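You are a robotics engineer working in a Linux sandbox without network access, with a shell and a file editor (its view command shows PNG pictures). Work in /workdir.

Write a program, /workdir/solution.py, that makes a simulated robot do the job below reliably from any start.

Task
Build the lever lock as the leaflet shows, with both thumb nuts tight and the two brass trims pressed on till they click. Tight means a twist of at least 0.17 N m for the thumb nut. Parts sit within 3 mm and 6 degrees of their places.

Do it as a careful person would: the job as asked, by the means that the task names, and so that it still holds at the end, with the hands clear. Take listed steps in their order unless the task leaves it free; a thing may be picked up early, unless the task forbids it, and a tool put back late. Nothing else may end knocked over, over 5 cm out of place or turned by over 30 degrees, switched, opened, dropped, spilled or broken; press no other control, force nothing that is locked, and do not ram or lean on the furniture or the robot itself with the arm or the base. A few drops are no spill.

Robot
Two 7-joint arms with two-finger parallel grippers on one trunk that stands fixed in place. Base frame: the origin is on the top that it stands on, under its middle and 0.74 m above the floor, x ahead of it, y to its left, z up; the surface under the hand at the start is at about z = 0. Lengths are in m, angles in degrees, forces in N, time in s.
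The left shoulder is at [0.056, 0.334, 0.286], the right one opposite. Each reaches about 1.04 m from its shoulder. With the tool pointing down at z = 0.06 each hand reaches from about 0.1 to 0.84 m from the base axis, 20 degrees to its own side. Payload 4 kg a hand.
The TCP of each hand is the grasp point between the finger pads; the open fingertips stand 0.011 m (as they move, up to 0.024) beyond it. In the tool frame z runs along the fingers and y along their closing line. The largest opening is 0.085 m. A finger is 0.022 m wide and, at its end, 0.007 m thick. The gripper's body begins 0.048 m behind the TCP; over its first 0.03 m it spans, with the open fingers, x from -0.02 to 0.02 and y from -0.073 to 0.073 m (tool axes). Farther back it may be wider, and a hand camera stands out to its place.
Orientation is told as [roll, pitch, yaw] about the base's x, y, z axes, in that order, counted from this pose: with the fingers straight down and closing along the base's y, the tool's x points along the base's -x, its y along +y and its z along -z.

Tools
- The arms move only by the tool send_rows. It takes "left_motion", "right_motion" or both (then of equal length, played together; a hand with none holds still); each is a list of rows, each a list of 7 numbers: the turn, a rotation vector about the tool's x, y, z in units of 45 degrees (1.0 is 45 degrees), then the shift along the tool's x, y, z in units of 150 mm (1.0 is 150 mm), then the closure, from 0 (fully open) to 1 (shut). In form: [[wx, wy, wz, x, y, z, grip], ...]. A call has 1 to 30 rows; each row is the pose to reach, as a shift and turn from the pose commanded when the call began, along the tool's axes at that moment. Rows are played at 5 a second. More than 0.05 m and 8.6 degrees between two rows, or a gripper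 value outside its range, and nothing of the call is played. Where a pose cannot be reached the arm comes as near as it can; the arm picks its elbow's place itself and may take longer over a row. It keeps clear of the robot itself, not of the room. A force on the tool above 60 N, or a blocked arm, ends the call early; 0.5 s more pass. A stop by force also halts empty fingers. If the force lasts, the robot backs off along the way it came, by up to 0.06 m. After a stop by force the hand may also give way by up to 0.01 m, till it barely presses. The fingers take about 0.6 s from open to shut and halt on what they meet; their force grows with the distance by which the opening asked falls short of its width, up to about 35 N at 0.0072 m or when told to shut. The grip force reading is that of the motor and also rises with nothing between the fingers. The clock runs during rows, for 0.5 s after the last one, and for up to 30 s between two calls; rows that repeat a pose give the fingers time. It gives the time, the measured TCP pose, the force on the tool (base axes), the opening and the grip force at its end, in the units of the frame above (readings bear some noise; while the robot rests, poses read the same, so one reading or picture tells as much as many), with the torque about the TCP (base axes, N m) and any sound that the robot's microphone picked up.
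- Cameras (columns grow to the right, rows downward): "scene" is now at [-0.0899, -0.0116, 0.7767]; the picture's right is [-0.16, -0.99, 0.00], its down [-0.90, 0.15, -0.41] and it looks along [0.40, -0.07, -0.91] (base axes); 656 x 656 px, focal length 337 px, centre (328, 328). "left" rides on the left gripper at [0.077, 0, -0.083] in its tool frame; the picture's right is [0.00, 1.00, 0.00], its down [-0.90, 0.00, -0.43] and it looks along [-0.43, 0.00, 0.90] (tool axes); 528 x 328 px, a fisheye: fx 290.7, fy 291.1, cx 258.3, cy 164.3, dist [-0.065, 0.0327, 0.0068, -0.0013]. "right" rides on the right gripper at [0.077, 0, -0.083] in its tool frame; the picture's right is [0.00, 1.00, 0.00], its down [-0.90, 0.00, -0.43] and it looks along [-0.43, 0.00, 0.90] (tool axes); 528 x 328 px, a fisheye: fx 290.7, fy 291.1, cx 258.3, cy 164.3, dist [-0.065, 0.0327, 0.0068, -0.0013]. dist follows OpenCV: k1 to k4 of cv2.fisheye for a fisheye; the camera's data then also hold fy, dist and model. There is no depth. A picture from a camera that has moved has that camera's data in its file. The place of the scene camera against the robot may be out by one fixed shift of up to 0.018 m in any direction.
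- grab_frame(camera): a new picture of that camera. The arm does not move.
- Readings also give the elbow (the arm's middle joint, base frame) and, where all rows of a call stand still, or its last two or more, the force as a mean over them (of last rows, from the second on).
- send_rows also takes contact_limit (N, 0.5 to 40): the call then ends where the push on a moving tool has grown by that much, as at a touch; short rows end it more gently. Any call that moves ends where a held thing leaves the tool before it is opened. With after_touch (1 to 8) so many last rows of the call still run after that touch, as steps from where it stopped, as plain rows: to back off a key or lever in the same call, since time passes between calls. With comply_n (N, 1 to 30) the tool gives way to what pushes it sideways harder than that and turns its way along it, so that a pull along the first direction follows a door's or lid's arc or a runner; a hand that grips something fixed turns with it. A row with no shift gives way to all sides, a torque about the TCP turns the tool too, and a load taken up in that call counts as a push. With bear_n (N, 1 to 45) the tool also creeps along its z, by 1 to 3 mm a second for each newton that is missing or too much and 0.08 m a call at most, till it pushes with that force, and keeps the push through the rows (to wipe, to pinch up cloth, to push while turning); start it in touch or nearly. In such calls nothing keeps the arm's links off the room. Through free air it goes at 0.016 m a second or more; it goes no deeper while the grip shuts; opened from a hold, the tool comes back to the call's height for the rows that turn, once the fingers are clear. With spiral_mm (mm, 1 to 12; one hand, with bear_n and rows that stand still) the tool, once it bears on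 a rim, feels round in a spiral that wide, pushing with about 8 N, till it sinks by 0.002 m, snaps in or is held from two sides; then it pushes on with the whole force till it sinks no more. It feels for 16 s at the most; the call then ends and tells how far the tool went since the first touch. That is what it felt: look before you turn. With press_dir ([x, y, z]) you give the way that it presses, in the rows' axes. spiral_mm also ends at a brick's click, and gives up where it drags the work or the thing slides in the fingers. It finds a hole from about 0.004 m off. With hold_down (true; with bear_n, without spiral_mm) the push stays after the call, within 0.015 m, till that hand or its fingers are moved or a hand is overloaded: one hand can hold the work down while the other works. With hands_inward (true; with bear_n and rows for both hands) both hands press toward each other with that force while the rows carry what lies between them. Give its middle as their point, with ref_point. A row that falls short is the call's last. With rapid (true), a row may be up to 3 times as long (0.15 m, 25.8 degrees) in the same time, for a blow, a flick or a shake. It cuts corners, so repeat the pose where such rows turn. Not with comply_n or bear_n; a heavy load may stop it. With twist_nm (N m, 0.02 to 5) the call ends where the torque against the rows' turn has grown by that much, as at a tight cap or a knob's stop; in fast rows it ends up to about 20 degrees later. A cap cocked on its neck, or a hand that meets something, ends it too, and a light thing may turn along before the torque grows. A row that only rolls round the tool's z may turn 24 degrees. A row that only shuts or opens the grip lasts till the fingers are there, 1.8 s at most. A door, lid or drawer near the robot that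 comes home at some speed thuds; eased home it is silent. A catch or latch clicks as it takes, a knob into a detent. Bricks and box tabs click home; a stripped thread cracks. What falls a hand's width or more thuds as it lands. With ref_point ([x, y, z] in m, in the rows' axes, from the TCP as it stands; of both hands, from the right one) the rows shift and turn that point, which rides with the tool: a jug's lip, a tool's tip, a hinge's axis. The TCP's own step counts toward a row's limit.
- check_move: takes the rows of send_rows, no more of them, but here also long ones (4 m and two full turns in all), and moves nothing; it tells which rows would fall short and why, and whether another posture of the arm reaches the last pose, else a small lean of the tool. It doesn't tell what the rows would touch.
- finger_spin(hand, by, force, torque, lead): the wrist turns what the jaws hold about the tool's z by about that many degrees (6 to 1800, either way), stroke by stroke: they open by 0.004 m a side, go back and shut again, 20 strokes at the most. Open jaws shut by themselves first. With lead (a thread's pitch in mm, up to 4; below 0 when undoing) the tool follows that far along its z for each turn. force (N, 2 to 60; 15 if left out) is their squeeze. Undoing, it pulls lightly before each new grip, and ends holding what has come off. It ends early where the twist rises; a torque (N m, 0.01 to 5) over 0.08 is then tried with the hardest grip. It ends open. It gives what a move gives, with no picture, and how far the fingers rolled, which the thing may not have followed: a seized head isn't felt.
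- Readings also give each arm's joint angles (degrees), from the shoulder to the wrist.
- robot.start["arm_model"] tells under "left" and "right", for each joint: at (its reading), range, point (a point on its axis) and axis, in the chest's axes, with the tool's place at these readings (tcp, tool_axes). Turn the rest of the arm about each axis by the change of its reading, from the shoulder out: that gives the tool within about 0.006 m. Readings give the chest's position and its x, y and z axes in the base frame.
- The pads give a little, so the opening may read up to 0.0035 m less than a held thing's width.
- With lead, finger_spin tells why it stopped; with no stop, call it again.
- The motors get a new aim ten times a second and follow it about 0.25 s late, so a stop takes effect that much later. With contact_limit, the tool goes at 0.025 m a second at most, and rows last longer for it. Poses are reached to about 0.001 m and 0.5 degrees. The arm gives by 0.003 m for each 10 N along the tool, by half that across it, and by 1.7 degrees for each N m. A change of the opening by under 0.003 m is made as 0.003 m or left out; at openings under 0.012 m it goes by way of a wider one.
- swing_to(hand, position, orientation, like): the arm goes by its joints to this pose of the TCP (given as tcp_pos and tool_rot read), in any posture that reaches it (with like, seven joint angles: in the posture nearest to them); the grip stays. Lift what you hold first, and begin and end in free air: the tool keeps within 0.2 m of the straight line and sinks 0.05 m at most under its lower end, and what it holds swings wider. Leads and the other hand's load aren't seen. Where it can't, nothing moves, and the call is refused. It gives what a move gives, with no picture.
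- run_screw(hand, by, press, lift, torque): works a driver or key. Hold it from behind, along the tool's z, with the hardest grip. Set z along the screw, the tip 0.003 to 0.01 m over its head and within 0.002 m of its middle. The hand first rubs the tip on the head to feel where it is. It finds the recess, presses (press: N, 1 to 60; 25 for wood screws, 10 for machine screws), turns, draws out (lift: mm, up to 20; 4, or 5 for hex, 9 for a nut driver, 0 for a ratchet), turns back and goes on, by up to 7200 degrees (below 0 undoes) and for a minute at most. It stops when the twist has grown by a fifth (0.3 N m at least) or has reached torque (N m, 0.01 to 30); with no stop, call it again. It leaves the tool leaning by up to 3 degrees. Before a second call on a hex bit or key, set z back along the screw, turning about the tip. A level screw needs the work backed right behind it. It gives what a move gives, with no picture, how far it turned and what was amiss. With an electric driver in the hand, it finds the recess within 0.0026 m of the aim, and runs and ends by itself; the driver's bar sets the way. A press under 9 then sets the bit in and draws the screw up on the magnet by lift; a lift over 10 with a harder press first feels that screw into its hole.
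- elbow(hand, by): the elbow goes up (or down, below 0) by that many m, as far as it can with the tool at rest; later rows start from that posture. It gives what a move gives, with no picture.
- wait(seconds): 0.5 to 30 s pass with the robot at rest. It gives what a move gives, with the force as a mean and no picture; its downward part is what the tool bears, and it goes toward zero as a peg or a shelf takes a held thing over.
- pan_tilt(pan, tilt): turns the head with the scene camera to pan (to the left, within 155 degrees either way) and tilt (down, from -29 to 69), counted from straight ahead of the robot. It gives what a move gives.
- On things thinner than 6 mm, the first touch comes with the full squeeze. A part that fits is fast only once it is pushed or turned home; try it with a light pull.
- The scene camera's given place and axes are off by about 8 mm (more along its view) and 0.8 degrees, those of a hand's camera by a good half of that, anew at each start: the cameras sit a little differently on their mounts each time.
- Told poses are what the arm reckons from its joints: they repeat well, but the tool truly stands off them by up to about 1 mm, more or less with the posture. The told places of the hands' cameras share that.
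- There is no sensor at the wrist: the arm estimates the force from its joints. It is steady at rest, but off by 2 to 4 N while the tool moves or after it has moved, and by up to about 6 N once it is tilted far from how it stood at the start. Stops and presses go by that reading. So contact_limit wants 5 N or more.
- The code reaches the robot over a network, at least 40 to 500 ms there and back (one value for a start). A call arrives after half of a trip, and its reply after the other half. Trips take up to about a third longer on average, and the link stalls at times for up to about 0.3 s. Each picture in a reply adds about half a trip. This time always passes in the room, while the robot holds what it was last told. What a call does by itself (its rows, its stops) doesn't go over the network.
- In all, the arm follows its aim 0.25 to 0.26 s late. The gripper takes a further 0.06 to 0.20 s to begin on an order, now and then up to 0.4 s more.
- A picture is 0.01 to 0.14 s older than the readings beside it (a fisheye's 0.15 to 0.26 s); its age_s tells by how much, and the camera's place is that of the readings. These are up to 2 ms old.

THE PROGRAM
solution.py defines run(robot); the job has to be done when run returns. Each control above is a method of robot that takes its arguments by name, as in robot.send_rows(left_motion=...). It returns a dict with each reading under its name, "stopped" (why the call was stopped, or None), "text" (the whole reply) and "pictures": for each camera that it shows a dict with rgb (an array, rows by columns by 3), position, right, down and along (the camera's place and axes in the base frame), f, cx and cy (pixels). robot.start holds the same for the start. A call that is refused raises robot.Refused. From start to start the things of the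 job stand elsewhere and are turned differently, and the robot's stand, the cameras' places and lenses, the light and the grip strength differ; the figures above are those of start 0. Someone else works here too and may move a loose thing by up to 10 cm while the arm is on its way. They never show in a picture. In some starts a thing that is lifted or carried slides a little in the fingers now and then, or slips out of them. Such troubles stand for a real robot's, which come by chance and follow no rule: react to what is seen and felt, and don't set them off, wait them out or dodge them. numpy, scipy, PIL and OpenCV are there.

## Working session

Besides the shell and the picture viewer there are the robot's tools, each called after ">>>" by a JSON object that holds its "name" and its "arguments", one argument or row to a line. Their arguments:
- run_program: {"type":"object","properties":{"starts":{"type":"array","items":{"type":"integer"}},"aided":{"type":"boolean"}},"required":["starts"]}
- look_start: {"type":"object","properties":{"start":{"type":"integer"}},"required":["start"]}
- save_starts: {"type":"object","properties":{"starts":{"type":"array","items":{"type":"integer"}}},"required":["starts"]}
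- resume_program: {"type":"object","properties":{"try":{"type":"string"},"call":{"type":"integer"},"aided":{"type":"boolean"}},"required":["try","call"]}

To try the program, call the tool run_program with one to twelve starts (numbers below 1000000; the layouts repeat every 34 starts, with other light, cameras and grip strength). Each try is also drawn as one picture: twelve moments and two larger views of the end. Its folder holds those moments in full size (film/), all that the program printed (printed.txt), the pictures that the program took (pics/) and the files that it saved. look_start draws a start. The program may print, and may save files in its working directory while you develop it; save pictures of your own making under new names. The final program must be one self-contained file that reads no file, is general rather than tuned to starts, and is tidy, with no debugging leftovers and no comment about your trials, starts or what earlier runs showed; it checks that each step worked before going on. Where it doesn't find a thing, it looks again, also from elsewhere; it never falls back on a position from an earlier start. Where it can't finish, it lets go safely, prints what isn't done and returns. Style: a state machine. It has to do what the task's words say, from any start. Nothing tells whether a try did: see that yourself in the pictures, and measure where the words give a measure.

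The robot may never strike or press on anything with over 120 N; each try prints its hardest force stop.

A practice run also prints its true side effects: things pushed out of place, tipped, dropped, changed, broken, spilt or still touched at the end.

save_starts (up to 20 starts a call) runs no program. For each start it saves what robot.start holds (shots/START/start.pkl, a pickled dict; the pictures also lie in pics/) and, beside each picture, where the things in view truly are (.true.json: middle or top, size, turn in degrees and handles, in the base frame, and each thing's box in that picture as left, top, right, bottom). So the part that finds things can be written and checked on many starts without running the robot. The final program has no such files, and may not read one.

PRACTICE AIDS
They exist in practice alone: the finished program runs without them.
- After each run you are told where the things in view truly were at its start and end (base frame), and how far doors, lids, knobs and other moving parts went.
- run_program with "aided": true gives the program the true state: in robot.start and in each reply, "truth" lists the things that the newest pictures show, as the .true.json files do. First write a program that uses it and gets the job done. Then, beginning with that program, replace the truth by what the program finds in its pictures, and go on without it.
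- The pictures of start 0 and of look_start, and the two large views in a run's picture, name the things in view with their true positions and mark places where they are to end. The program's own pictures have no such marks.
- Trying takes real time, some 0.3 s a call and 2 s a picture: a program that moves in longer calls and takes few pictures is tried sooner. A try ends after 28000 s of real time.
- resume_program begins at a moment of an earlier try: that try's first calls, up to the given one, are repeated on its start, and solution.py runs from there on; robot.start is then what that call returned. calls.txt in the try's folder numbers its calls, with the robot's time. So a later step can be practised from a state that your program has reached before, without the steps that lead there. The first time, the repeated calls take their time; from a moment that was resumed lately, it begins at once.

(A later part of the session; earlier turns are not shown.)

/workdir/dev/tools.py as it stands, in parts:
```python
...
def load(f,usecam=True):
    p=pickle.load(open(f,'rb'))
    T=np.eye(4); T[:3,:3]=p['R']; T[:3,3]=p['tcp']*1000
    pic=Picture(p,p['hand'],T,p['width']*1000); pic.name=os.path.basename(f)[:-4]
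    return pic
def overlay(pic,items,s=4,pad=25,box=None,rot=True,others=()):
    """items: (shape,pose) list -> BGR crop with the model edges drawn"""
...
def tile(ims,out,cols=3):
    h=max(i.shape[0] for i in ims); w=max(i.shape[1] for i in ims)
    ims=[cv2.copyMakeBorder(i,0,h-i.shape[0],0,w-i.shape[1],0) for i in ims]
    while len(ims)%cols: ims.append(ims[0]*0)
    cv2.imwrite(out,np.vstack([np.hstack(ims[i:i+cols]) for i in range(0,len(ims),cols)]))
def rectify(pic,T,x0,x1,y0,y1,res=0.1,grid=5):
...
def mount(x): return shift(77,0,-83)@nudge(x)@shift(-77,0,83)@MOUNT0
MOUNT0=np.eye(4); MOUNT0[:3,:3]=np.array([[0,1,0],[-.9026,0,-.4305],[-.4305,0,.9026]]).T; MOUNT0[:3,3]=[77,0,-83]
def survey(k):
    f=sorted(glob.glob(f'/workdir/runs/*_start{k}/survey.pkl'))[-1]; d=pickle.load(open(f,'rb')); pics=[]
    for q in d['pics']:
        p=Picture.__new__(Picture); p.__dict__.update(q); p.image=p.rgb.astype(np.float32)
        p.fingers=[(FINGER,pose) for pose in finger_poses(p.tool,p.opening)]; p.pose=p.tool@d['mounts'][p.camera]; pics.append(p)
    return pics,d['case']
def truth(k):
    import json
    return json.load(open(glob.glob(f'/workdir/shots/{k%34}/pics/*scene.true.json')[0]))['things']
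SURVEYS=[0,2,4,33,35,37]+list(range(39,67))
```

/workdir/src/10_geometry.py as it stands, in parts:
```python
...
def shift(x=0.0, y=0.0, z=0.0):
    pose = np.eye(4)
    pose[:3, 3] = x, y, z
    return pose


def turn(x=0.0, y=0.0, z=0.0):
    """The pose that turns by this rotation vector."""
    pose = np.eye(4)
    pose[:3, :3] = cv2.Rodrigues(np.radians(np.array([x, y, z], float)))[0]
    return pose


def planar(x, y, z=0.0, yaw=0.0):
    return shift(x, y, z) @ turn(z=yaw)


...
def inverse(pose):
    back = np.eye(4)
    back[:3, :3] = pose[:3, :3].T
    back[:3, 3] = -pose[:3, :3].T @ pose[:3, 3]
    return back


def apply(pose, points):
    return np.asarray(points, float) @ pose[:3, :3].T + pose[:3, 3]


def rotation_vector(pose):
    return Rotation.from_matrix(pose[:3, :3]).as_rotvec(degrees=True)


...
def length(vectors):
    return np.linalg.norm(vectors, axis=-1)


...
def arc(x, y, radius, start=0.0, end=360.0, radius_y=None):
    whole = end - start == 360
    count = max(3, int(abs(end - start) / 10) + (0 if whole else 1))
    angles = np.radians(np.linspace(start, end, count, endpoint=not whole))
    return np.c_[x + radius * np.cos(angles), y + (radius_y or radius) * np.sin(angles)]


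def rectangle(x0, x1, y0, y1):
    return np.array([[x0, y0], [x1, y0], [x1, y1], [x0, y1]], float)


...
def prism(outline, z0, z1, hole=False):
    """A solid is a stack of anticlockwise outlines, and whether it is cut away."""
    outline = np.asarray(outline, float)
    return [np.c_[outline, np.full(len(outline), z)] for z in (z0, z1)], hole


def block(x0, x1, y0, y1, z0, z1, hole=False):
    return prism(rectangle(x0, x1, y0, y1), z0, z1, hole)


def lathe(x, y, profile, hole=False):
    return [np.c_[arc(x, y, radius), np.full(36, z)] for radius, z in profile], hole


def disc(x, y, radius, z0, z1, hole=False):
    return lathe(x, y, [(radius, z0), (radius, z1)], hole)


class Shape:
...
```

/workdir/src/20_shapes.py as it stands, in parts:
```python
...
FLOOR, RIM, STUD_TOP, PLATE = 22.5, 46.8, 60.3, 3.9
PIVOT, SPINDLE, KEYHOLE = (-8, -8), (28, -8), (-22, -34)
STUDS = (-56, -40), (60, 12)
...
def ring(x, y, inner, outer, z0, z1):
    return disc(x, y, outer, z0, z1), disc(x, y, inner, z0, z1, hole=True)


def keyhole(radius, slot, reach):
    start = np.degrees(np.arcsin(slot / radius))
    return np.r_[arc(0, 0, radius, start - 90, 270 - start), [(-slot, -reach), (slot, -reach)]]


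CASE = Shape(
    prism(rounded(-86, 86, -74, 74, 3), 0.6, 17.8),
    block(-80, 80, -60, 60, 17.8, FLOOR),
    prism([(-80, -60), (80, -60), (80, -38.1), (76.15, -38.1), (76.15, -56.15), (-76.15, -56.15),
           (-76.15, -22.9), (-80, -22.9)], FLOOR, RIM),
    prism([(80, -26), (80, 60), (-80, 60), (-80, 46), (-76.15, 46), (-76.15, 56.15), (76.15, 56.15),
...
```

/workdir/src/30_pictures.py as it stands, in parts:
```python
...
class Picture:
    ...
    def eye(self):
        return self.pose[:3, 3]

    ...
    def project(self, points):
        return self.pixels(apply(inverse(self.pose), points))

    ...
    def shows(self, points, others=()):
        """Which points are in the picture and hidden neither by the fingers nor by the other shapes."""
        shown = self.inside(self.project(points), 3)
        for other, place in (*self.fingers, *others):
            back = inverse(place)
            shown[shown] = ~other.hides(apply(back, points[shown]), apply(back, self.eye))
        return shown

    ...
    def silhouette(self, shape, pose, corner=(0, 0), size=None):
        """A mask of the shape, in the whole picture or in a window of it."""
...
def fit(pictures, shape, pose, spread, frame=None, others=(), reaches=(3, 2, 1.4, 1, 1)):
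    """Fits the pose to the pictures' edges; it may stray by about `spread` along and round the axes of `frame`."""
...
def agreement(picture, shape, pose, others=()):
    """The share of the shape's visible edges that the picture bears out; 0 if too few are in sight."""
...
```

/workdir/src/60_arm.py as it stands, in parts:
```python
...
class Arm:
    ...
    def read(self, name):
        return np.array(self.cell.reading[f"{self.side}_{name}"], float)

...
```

View /workdir/v/a.png

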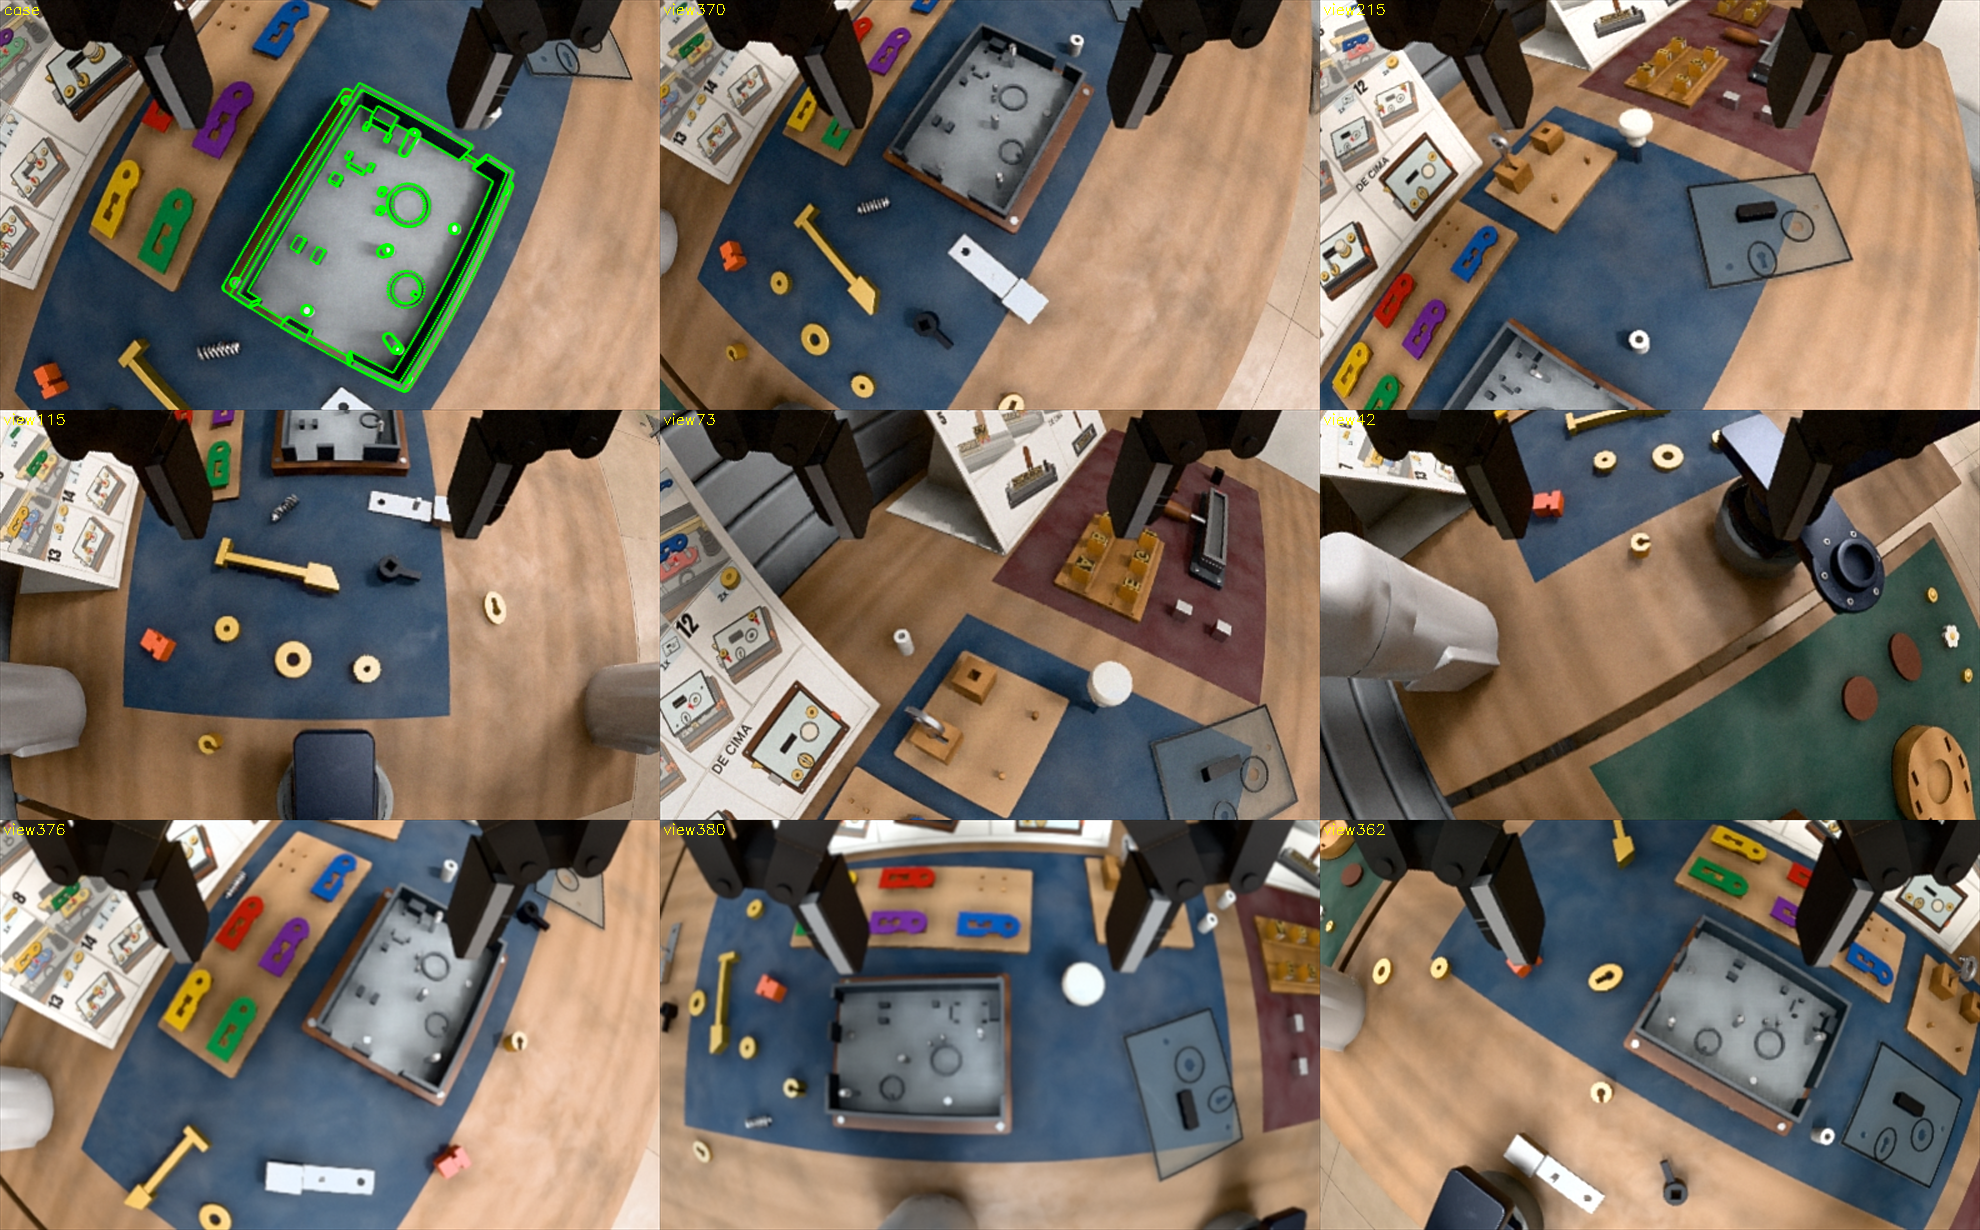

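```bash
cd /workdir && python - <<'EOF'
exec(open('/workdir/dev/tools.py').read())
for k in SURVEYS:
    pics,C=survey(k); p=pics[2]
    C2=fit([p],CASE,C,[5,5,3,.5,.5,3]); C2=fit([p],CASE,C2,[5,5,3,.5,.5,3])
    d=pickle.load(open(sorted(glob.glob(f'runs/*_start{k}/survey.pkl'))[-1],'rb'))
    m0=inverse(d['pics'][2]['tool'])@d['pics'][2]['pose']; dm=inverse(m0)@d['mounts'][p.camera]
    if k==62 or agreement(p,CASE,C2)<0.7 or length(dm[:3,3])>.5: print(k,'%.2f'%agreement(p,CASE,C2),C2[:3,3],rotation_vector(C2),'mount change',dm[:3,3],rotation_vector(dm))
ims=[]
for k,i in ((2,2),(62,2)):
    pics,C=survey(k); t={x['name']:x for x in truth(k)}['purple lever plate']
    B=planar(t['centre'][0]*1000,t['centre'][1]*1000,8,t['yaw'])
    ims.append(rectify(pics[i],B,-150,150,-40,90,0.3,10))
for k,i in ((2,6),(62,6)):
    pics,C=survey(k); t={x['name']:x for x in truth(k)}['lever key']
    B=planar(t['centre'][0]*1000,t['centre'][1]*1000,8,t['yaw'])
    ims.append(rectify(pics[i],B,-50,130,-110,50,0.3,10))
tile(ims,'v/a.png',2)
EOF
```

```text
2 0.69 [242.49 340.44   0.33] [  0.36  -0.05 -90.14] mount change [-0.03  0.1  -0.08] [0.04 0.02 0.01]
56 0.67 [243.17 340.01  -0.1 ] [  0.31  -0.11 -90.16] mount change [ 0.13  0.1  -0.11] [ 0.04 -0.05  0.05]
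62 0.77 [412.21  -6.45  -0.66] [ 0.12 -0.26  0.22] mount change [-0.2  -0.16  0.14] [-0.09  0.08 -0.06]
```

View /workdir/v/a.png

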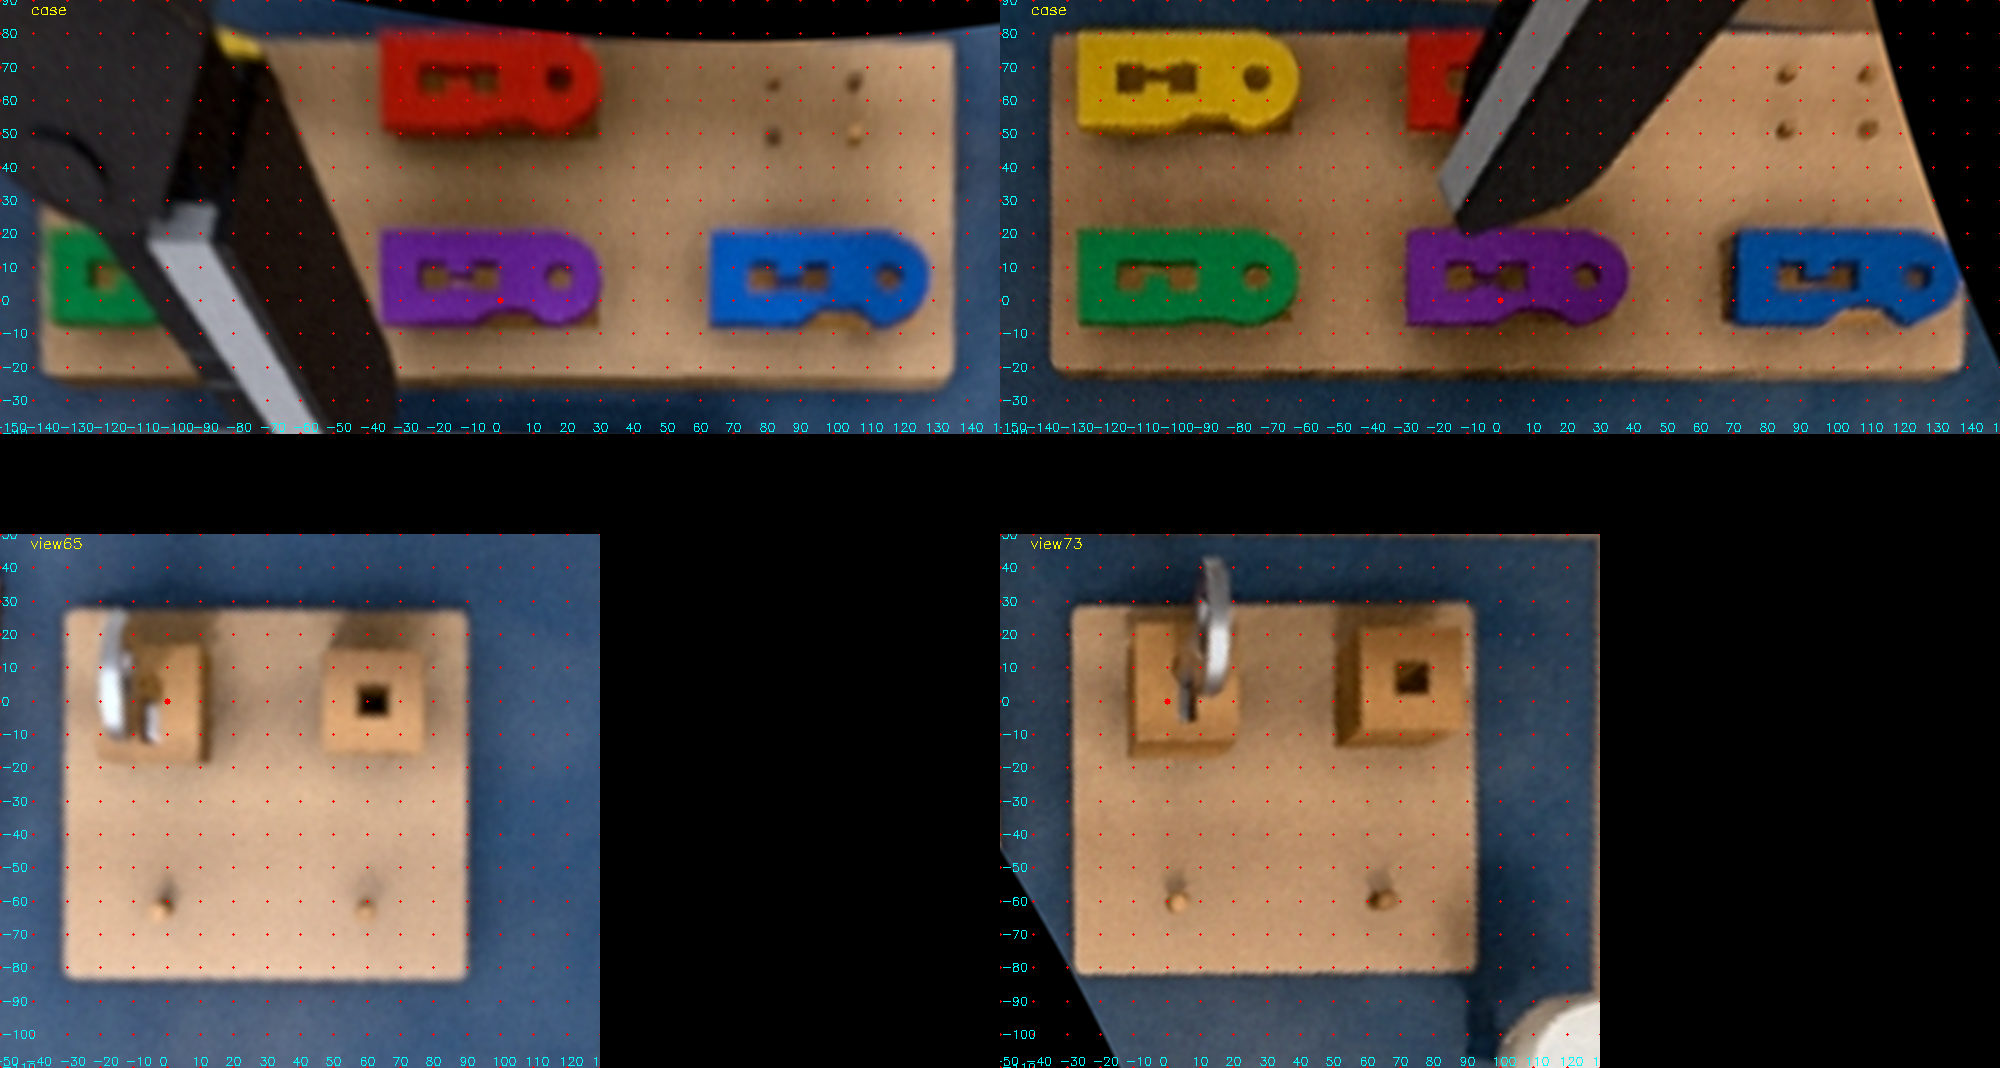

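```bash
cd /workdir && ls runs/005_start*/*.pkl | sed 's/.*start//; s/.pkl//' | grep -E "spring|knob|key|nut|sleeve" | tr '\n' ' '; python - <<'EOF'
exec(open('/workdir/dev/tools.py').read())
CAL=pickle.load(open('/workdir/dev/case1.pkl','rb'))
def views(s,pat):
    pics=[load(f) for f in sorted(glob.glob(f'/workdir/runs/005_start{s}/{pat}.pkl'))]
    for p in pics: p.pose=p.told@inverse(MOUNT0)@mount(CAL['cal',s,p.camera[0]])
    return pics
def raw(p,X,h=(45,45),s=4.4):
    c=np.round(p.project(np.array(X,float))).astype(int)
    return overlay(p,[],s,box=[c[0]-h[0],c[1]-h[1],c[0]+h[0],c[1]+h[1]])
ims=[raw(p,(387,-128,7)) for p in views(0,'spring*')][:3]+[raw(p,(478,-271,7)) for p in views(1,'spring*')][:2]
ims+=[raw(p,(450,89,7)) for p in views(0,'nut_l*[st]')][:3]+[raw(p,(507,-376,12),(66,66),3) for p in views(0,'knob*')]
ims+=[raw(p,(452,-298,50),(66,66),3) for p in views(0,'key*s')]+[raw(p,(553,-415,34),(66,66),3) for p in views(1,'knob*')][:2]
tile(ims,'v/a.png',5)
EOF
```

```text
0/key0a 0/key0s 0/key270a 0/key270s 0/key90a 0/key90s 0/knob270a 0/knob270t 0/nut_l0a 0/nut_l0s 0/nut_l0t 0/nut_l180a 0/nut_l180t 0/nut_l270a 0/nut_l90a 0/nut_l90s 0/sleeve_r0a 0/sleeve_r0s 0/sleeve_r0t 0/sleeve_r180a 0/sleeve_r180t 0/sleeve_r270a 0/sleeve_r90a 0/sleeve_r90s 0/spring_r0a 0/spring_r0s 0/spring_r0t 0/spring_r180a 0/spring_r180t 0/spring_r270a 0/spring_r90a 0/spring_r90s 1/knob0a 1/knob0s 1/spring_r0a 1/spring_r0s 1/spring_r0t 1/spring_r180a 1/spring_r180t 1/spring_r270a 1/spring_r90a 1/spring_r90s 
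```

View /workdir/v/a.png

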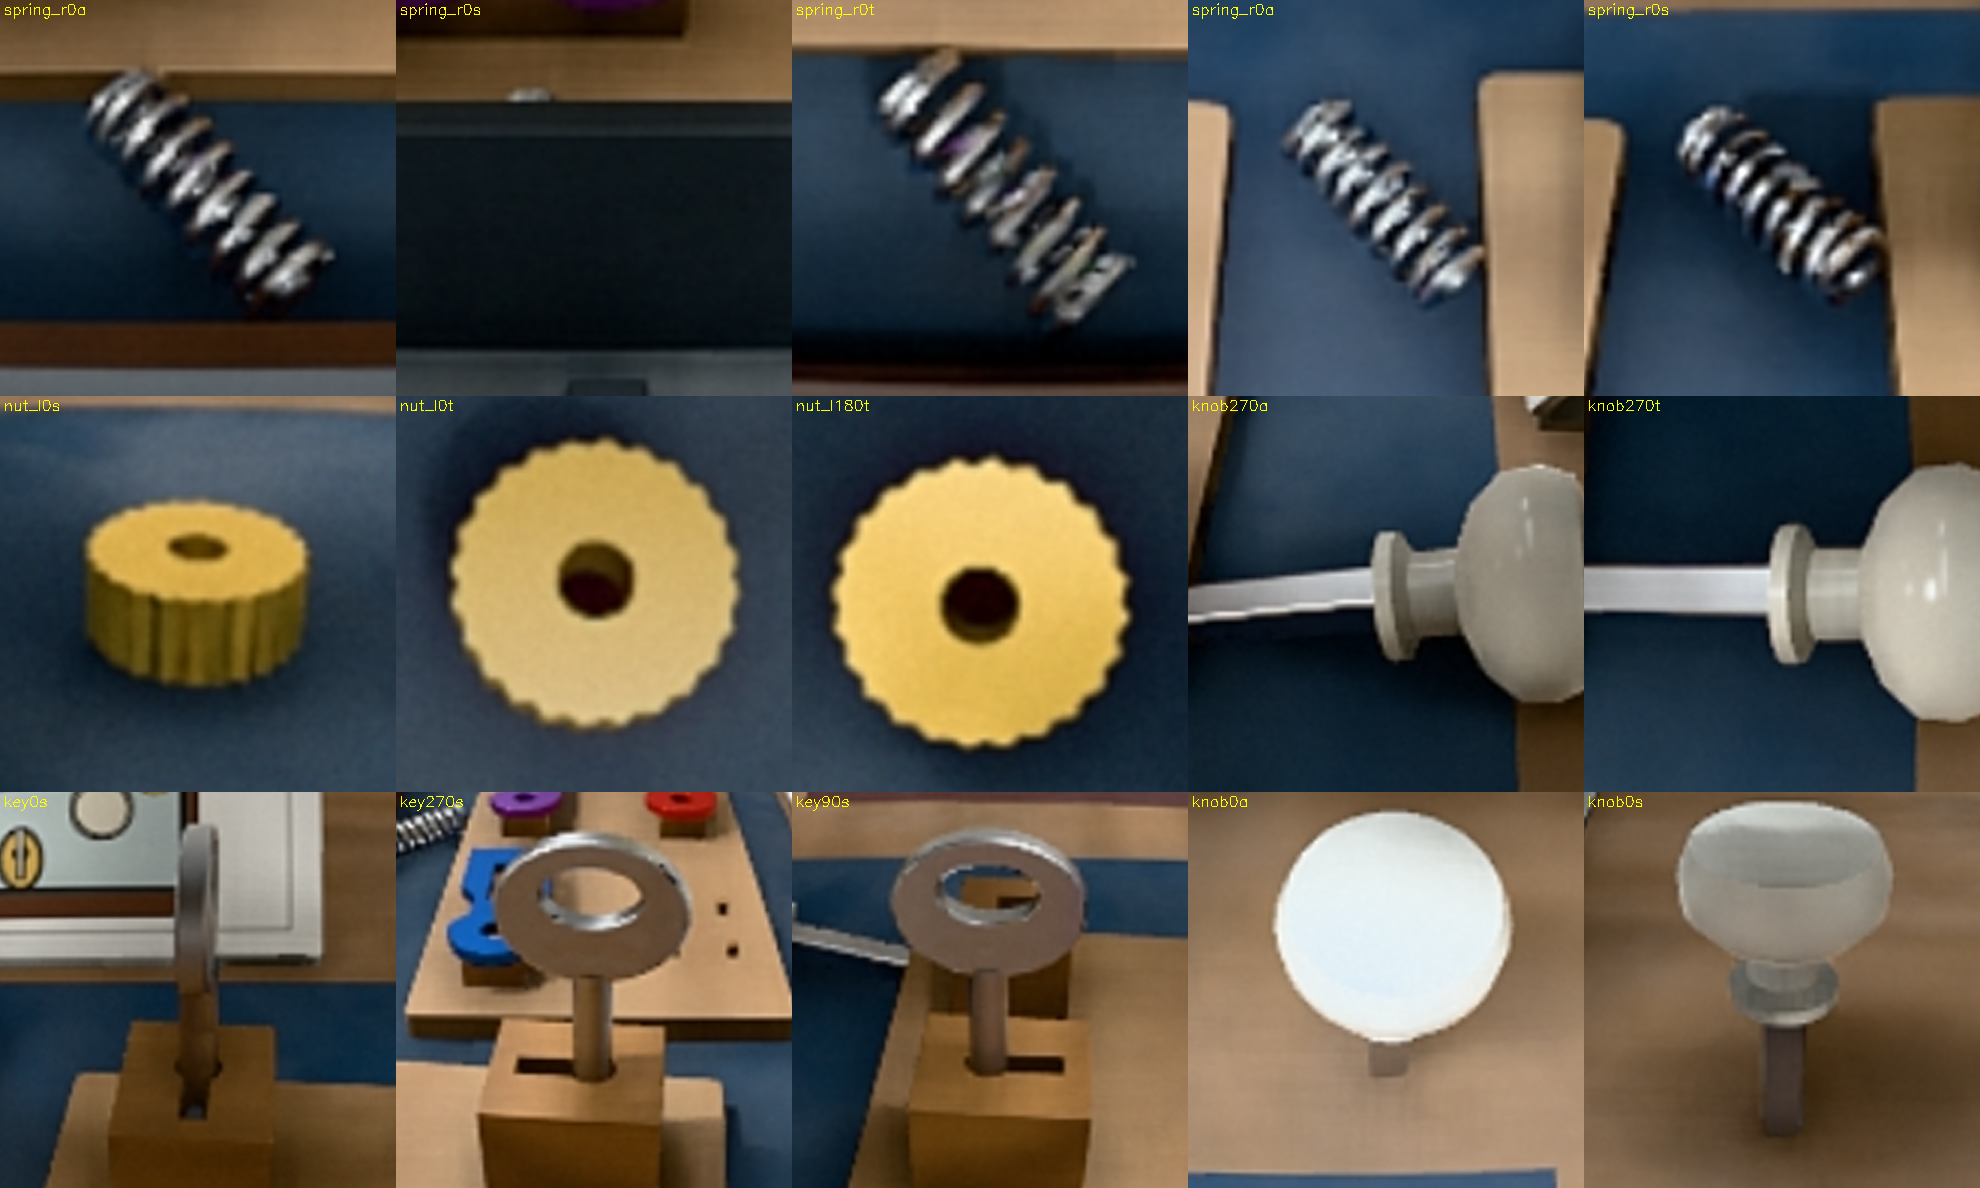

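```bash
cd /workdir && cat > src/25_parts.py <<'EOF'


# ----------------------------------------------------------------------------------------------
# The kit's parts, each in axes of its own with z up as it sits in the lock
# ----------------------------------------------------------------------------------------------

class Kind:
    """A kind of part.

    `grips` are (point on the pads, closing direction, width, cost); `twins` are the turns that leave
    the part looking the same; `rests` are its attitudes on the bench, the usual one first."""

    def __init__(self, name, colour, shape, grips, turns=1, flip=None, rests=()):
        self.name, self.colour, self.shape, self.grips, self.turns = name, colour, shape, grips, turns
        self.middle = (shape.points.min(0) + shape.points.max(0)) / 2
        self.radius = float(length(shape.points - self.middle).max())
        self.twins = [turn(z=360 / turns * k) for k in range(turns)]
        if flip:
            over = shift(z=self.middle[2]) @ turn(*flip) @ shift(z=-self.middle[2])
            self.twins += [over @ twin for twin in self.twins]
        self.rests = [self.resting(attitude) for attitude in (np.eye(4), *rests)]

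    def resting(self, attitude):
        """The pose in this attitude with the middle over the origin and the lowest point at z = 0."""
        x, y, _ = apply(attitude, self.middle)
        return shift(-x, -y, -apply(attitude, self.shape.points)[:, 2].min()) @ attitude


def pinches(x, y, heights, yaw, width, cost=0.0):
    """Grips at one place; each one higher up holds less of the part and costs more."""
    way = apply(turn(z=yaw), [1, 0, 0])
    return [(np.array([x, y, z], float), way, width, cost + 0.6 * k) for k, z in enumerate(heights)]


def lever(name, notch, gate):
    outline = np.r_[[(-50.9, 12.9), (-50.9, -12.9), (-25, -12.9), (-19, notch), (-9, notch), (-3.5, -12.9), (0, -12.9)],
                    arc(0, 0, 12, -70, 70), [(0, 12.9)]]
    window = [(-40, -4.3), (-32, -4.3), (-32, gate - 2), (-25, gate - 2), (-25, -4.3), (-17, -4.3),
              (-17, 4.3), (-25, 4.3), (-25, gate + 2), (-32, gate + 2), (-32, 4.3), (-40, 4.3)]
    shape = Shape(prism(outline, 0, LEVER), disc(0, 0, 3.95, 0, LEVER, hole=True), prism(window, 0, LEVER, hole=True))
    return Kind(f"{name} lever", name, shape, pinches(-36, 0, (2, 3.5), 90, 26), rests=[turn(x=180)])


LEVER = 4.0
ROUND = 24
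ON_SIDE = [turn(x=90), turn(x=-90)]
LEVERS = [lever("red", -11.2, 1.4), lever("blue", -8.1, -2.05), lever("yellow", -10.1, 0.4),
          lever("green", -11.8, 2.25), lever("purple", -8.8, -0.75)]
SPRING = Kind(
    "spring", "coil", Shape(disc(0, 0, 6.4, -16, 16), pose=shift(z=6.4) @ turn(y=90)),
    [grip for x in (0, 4, -4, 7, -7) for grip in pinches(x, 0, (6, 7.5), 90, 13, abs(x) / 8)] + pinches(0, 0, (6, 8), 0, 32, 3),
    turns=2)
LATCH = Kind(
    "latch bolt", "brass",
    Shape(prism([(-63.4, 9.9), (-51.1, -9.9), (-30.4, -9.9), (-30.4, 9.9)], 0, 17.9),
          block(-30.4, 53.9, -3.9, 3.9, 0, 15.8), block(53.9, 61.9, -17.7, 9.8, 0, 15.8)),
    [grip for x in (-6, 8, 22) for grip in pinches(x, 0, (7, 10, 13), 90, 8, abs(x + 4) / 20)], rests=[turn(x=180)])
SNIB = Kind(
    "snib", "orange",
    Shape(block(-16.8, -2.7, -8.9, 8.9, 0, 20), block(-2.7, 2.7, -5, 5, 0, 20), block(2.7, 11.1, -10.8, 10.8, 0, 20)),
    pinches(-2.85, 0, (9, 12, 15), 0, 28) + pinches(6, 0, (9, 12, 15), 90, 21.6, 3), flip=(180, 0, 0), rests=ON_SIDE)
FOLLOWER = Kind(
    "follower", "black",
    Shape(disc(0, 0, 10.9, 0, 22), block(-4.5, 4.5, -4.5, 4.5, 0, 22, hole=True),
          prism(apply(turn(z=114), np.c_[rectangle(10.3, 31, -3.45, 3.45), np.zeros(4)])[:, :2], 6.4, 16.2)),
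    [grip for yaw in (24, 4, 44, -16, 64) for grip in pinches(0, 0, (11, 14, 17), yaw, 21.8, abs(yaw - 24) / 40)],
    rests=[turn(x=180)])
DEAD_BOLT = Kind(
    "dead bolt", "steel",
    Shape(block(-87, -54, -13.9, 13.9, 0, 17.6), block(-54, 12.2, -12, 12, 0, 3.8), disc(0, 0, 3.85, 0, 3.8, hole=True),
          block(-37.9, -33.2, -2.8, 2.8, 3.8, 24.8)),
    pinches(-56, 0, (8, 11, 14), 90, 28) + pinches(-54, 0, (8, 11, 14), 90, 28, 0.5) + pinches(-85, 0, (8, 11, 14), 90, 28, 2))
SLEEVE = Kind(
    "sleeve", "white", Shape(*ring(0, 0, 3.5, 7.15, 0, 24.7)), pinches(0, 0, (13, 16, 19, 21), 90, 14.3),
    turns=ROUND, flip=(180, 0, 0), rests=[turn(y=90)])
BARREL = Kind(
    "key barrel", "brass",
    Shape(prism(np.r_[arc(0, 0, 8.9, -75.4, 255.4), arc(0, 0, 4, 235.8, -55.8)], 0, 22)),
    [grip for yaw in (0, 20, -20, 40, -40) for grip in pinches(0, 0, (11, 14, 17), yaw, 17.8, abs(yaw) / 40)],
    flip=(0, 180, 0))
COVER = Kind(
    "clear plate", "clear",
    Shape(block(-79.4, 79.4, -59.4, 59.4, 0, PLATE), block(-76.4, 76.4, -56.4, 56.4, PLATE - 0.01, PLATE, hole=True),
          block(-36, 5.2, 5.2, 19, PLATE, 16.5), *ring(*SPINDLE, 17.4, 19.7, PLATE, 4.5),
          prism(arc(-22, -38.1, 14.5, radius_y=19.55), PLATE, 4.5),
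          prism(arc(-22, -38.1, 12.55, radius_y=17.6), PLATE, 4.5, hole=True),
          disc(*SPINDLE, 6.85, PLATE - 0.01, PLATE, hole=True),
          *(disc(x, y, 3.46, PLATE - 0.01, PLATE, hole=True) for x, y in STUDS), spacing=2),
    pinches(-6, 12.1, (9.5, 11.5, 13), 90, 13.8) + pinches(-15.4, 12.1, (9.5, 11.5, 13), 0, 41.2, 2))
NUT = Kind(
    "thumb nut", "brass", Shape(disc(0, 0, 9, 0, 3), disc(0, 0, 11.6, 3, 13), disc(0, 0, 3.2, 0, 13, hole=True)),
    pinches(0, 0, (6.5, 8.5, 10), 90, 23.4), turns=ROUND)
ROUND_TRIM = Kind(
    "round trim", "brass", Shape(*ring(0, 0, 6.8, 16.4, 0, 7.7)), pinches(0, 0, (5.5, 6.5, 7.5), 90, 33), turns=ROUND)
OVAL_TRIM = Kind(
    "oval trim", "brass",
    Shape(prism(arc(0, -4.05, 12, radius_y=17), 0, 7.7), prism(keyhole(4.45, 2.8, 13.9), 0, 7.7, hole=True)),
    pinches(0, -4.05, (5.5, 6.5, 7.5), 0, 24) + pinches(0, -4.05, (5.5, 6.5, 7.5), 90, 34, 3))
KEY = Kind(
    "key", "steel",
    Shape(prism(arc(0, 59.1, 15.8, radius_y=12.7), -2.4, 2.4), prism(arc(0, 61.7, 8, radius_y=5.7), -2.4, 2.4, hole=True),
          block(-3.2, 3.2, 0, 46.6, -2.2, 2.2), block(-13, -3.2, 1, 21, -1.8, 1.8), pose=turn(z=90) @ turn(x=90)),
    pinches(0, 0, (53, 56), 0, 4.8))
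KNOB = Kind(
    "knob", "white",
    Shape(block(-3.5, 3.5, -3.5, 3.5, 0, 34.6),
          lathe(0, 0, [(10, 34.6), (10, 37.5), (6.3, 39), (6.3, 46.8), (13.5, 49.8), (17.2, 53.8), (18.1, 58.8),
                       (17, 63.8), (14, 66.8), (9, 68)])),
    [grip for yaw in range(0, 90, 15) for grip in pinches(0, 0, (55, 57), yaw, 36, min(yaw, 90 - yaw) / 90)],
    turns=4, rests=[turn(y=76), turn(y=180)])

BOARD = 8.0
LEVER_BOARD = Shape(block(-137, 137, -50, 50, 0, BOARD),
                    *(block(x - 28, x + 28, y - 8, y + 8, BOARD, 16) for x, y in
                      ((-94, -28), (0, -28), (94, -28), (-94, 28), (0, 28))),
                    *(disc(x, y, 1.8, BOARD, 14) for x in (82, 106) for y in (20, 36)), spacing=4)
KEY_BOARD = Shape(block(-30, 91, -83, 28, 0, BOARD), block(-14, 14, -17.5, 14.5, BOARD, 33),
                  block(47, 75, -14, 14, BOARD, 33), block(57, 65, -4, 4, BOARD, 33, hole=True),
                  disc(0, -61, 2.8, BOARD, 18), disc(61, -61, 2.8, BOARD, 18), spacing=2.5)
EOF
cat >> dev/tools.py <<'EOF'
NAMES={'latch bolt':LATCH,'latch spring':SPRING,'latch follower':FOLLOWER,'snib slide':SNIB,'dead bolt':DEAD_BOLT,'key barrel':BARREL,'spacer sleeve':SLEEVE,'clear lock plate':COVER,'spindle knob':KNOB,'lever key':KEY,'thumb nut':NUT,'knob rose':ROUND_TRIM,**{l.name+' plate':l for l in LEVERS}}
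def true_poses(k,things=None):
    out=[]
    for t in things or truth(k):
        if t['name'] not in NAMES: print('unknown',t); continue
        K=NAMES[t['name']]
        out.append((K,planar(*np.array(t['centre'])*1000,t['yaw'])@turn(y=t['tilt'])@shift(*-K.middle),t['tilt']))
    return out
EOF
python - <<'EOF'
exec(open('/workdir/dev/tools.py').read())
pics,C=survey(62); T=true_poses(62)
ims=[]
for i in (3,4,5,6):
    p=pics[i]; ims.append(overlay(p,[(K.shape,P) for K,P,_ in T],1.85,box=[0,0,528,328]))
tile(ims,'v/a.png',2)
EOF
```

```text
(no output)
```

View /workdir/v/a.png

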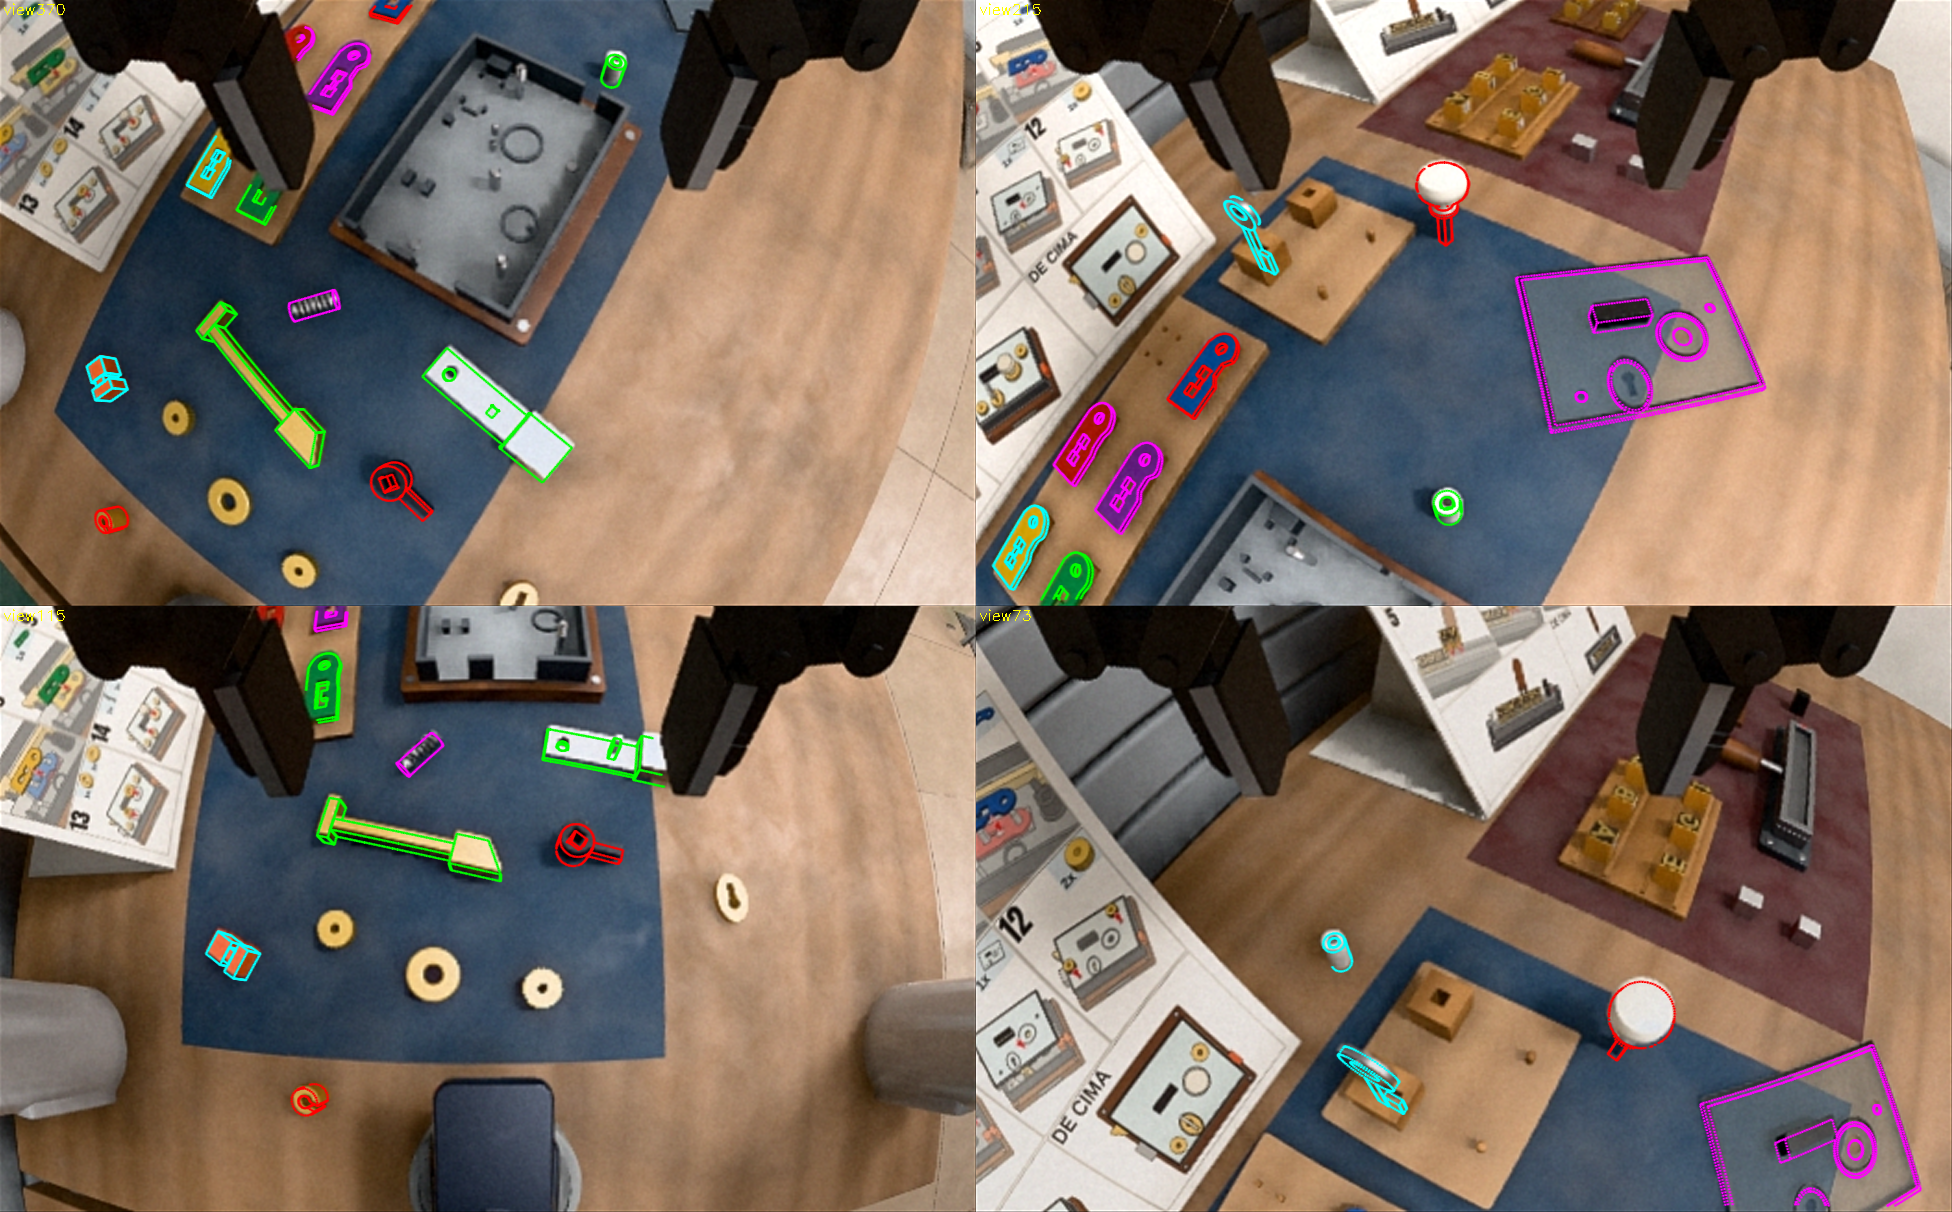

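```bash
cd /workdir && cat > dev/col0.py <<'EOF'
exec(open('/workdir/dev/tools.py').read())
import collections
D=collections.defaultdict(list); rng=np.random.default_rng(0)
for k in SURVEYS:
    pics,C=survey(k); T=true_poses(k)
    for p in pics[2:]:
        used=np.zeros(p.rgb.shape[:2],np.uint8)
        for K,P,tilt in T:
            c=apply(P,K.middle)[None]
            if not p.shows(apply(P,K.shape.points[::7]),[(CASE,C)]).all() or length(c-p.eye)>450: continue
            m=p.silhouette(K.shape,P); used|=cv2.dilate(m,np.ones((15,15),np.uint8)); m=cv2.erode(m,np.ones((3,3),np.uint8))>0
            if K is KEY: m&=p.silhouette(KEY_BOARD,P@shift(z=-8))==0
            if m.sum()>10: D[K.name].append(p.rgb[m][rng.integers(m.sum(),size=40)])
        for name,(u0,u1,v0,v1) in dict(mat=(-330,330,-90,100),wood=(-480,370,-330,-130),maroon=(400,420,0,200)).items():
            X=apply(C,np.c_[rng.uniform(u0,u1,60),rng.uniform(v0,v1,60),np.zeros(60)]); X=X[p.shows(X,[(CASE,C)])&(length(X-p.eye)<450)&(length(X[:,:2])>120)]
            uv=np.round(p.project(X)).astype(int); uv=uv[used[uv[:,1],uv[:,0]]==0]; D[name].append(p.rgb[uv[:,1],uv[:,0]])
D={k:np.concatenate(v) for k,v in D.items()}; pickle.dump(D,open('/workdir/dev/col0.pkl','wb'))
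ims=[]
for k,v in D.items():
    v=v[rng.integers(len(v),size=2500)]; L=np.log(v+12.); a=L[:,0]-L[:,1]; b=L[:,1]-L[:,2]
    im=np.full((330,660,3),90,np.uint8)
    for x in np.arange(-1,2.1,.5): cv2.line(im,(int(110+x*100),0),(int(110+x*100),330),(0,0,0) if x else (255,255,255)); cv2.line(im,(0,int(220-x*100)),(330,int(220-x*100)),(0,0,0) if x else (255,255,255)); cv2.line(im,(int(440+x*100),0),(int(440+x*100),330),(0,0,0) if x else (255,255,255))
    for c,x,y in zip(v,a,b):
        cv2.circle(im,(int(110+x*100),int(220-y*100)),1,tuple(map(int,c[::-1])),-1); cv2.circle(im,(int(440+y*100),int(300-int(c.max()))),1,tuple(map(int,c[::-1])),-1)
    cv2.putText(im,k,(3,14),0,0.6,(0,255,255),1); ims.append(cv2.resize(im,None,fx=.75,fy=.75,interpolation=cv2.INTER_AREA))
    print(k,'rg',np.percentile(a,[5,25,50,75,95]),'gb',np.percentile(b,[5,25,50,75,95]),'max',np.percentile(v.max(1),[5,25,50,75,95]))
tile(ims,'/workdir/v/a.png',4)
EOF
python dev/col0.py
```

```text
spring rg [-0.22 -0.05 -0.01  0.04  0.19] gb [-0.24 -0.09 -0.03  0.01  0.18] max [ 43.  74. 103. 136. 191.]
blue lever rg [-2.12 -1.86 -1.56 -1.02 -0.3 ] gb [-0.67 -0.64 -0.62 -0.58 -0.42] max [ 89. 135. 155. 186. 229.]
purple lever rg [0.55 0.69 0.8  0.9  1.04] gb [-1.29 -1.16 -1.04 -0.91 -0.59] max [ 82.   115.   131.   151.   190.05]
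clear plate rg [-0.22 -0.07  0.    0.03  0.13] gb [-0.22 -0.1  -0.04  0.    0.1 ] max [  9.   30.   51.5  82.  119. ]
mat rg [-0.44 -0.3  -0.24 -0.19 -0.04] gb [-0.31 -0.25 -0.22 -0.17 -0.05] max [ 59.  88. 102. 115. 134.]
wood rg [0.08 0.17 0.2  0.22 0.25] gb [0.06 0.16 0.19 0.22 0.26] max [116.   164.75 188.   207.   232.  ]
maroon rg [0.34 0.39 0.43 0.49 0.59] gb [-0.1  -0.03  0.    0.03  0.22] max [ 62.  75.  86.  96. 111.]
red lever rg [1.02 1.47 1.6  1.66 1.75] gb [0.31 0.58 0.66 0.75 0.87] max [118. 147. 164. 187. 227.]
green lever rg [-2.55 -2.3  -2.05 -1.59 -0.73] gb [0.56 0.61 0.64 0.67 0.73] max [ 87. 109. 123. 140. 169.]
key barrel rg [0.02 0.09 0.16 0.25 0.4 ] gb [0.13 0.26 0.54 0.98 1.48] max [ 50.95  97.   160.   230.   255.  ]
yellow lever rg [0.15 0.2  0.22 0.24 0.3 ] gb [0.91 1.51 1.84 2.12 2.37] max [139. 180. 201. 221. 251.]
sleeve rg [-0.05 -0.02  0.01  0.04  0.14] gb [-0.07 -0.02  0.    0.04  0.14] max [ 58.  106.  152.5 210.  255. ]
knob rg [-0.05 -0.01  0.01  0.03  0.08] gb [-0.04  0.    0.02  0.05  0.1 ] max [ 86.   191.75 227.   248.   255.  ]
key rg [-0.07 -0.02  0.02  0.07  0.17] gb [-0.12 -0.03  0.    0.03  0.12] max [ 52.  87. 118. 144. 230.]
latch bolt rg [0.01 0.07 0.14 0.19 0.34] gb [0.13 0.18 0.41 0.66 1.19] max [ 65.   157.75 225.   251.   255.  ]
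follower rg [-0.41 -0.16 -0.06  0.08  0.45] gb [-0.46 -0.29 -0.15 -0.02  0.51] max [ 7. 17. 29. 50. 85.]
snib rg [0.38 0.5  0.61 0.79 0.98] gb [0.05 0.14 0.24 0.63 1.37] max [ 99. 168. 225. 245. 255.]
dead bolt rg [-0.14 -0.05 -0.02  0.01  0.07] gb [-0.16 -0.05 -0.03  0.    0.06] max [ 65. 134. 178. 241. 255.]
```

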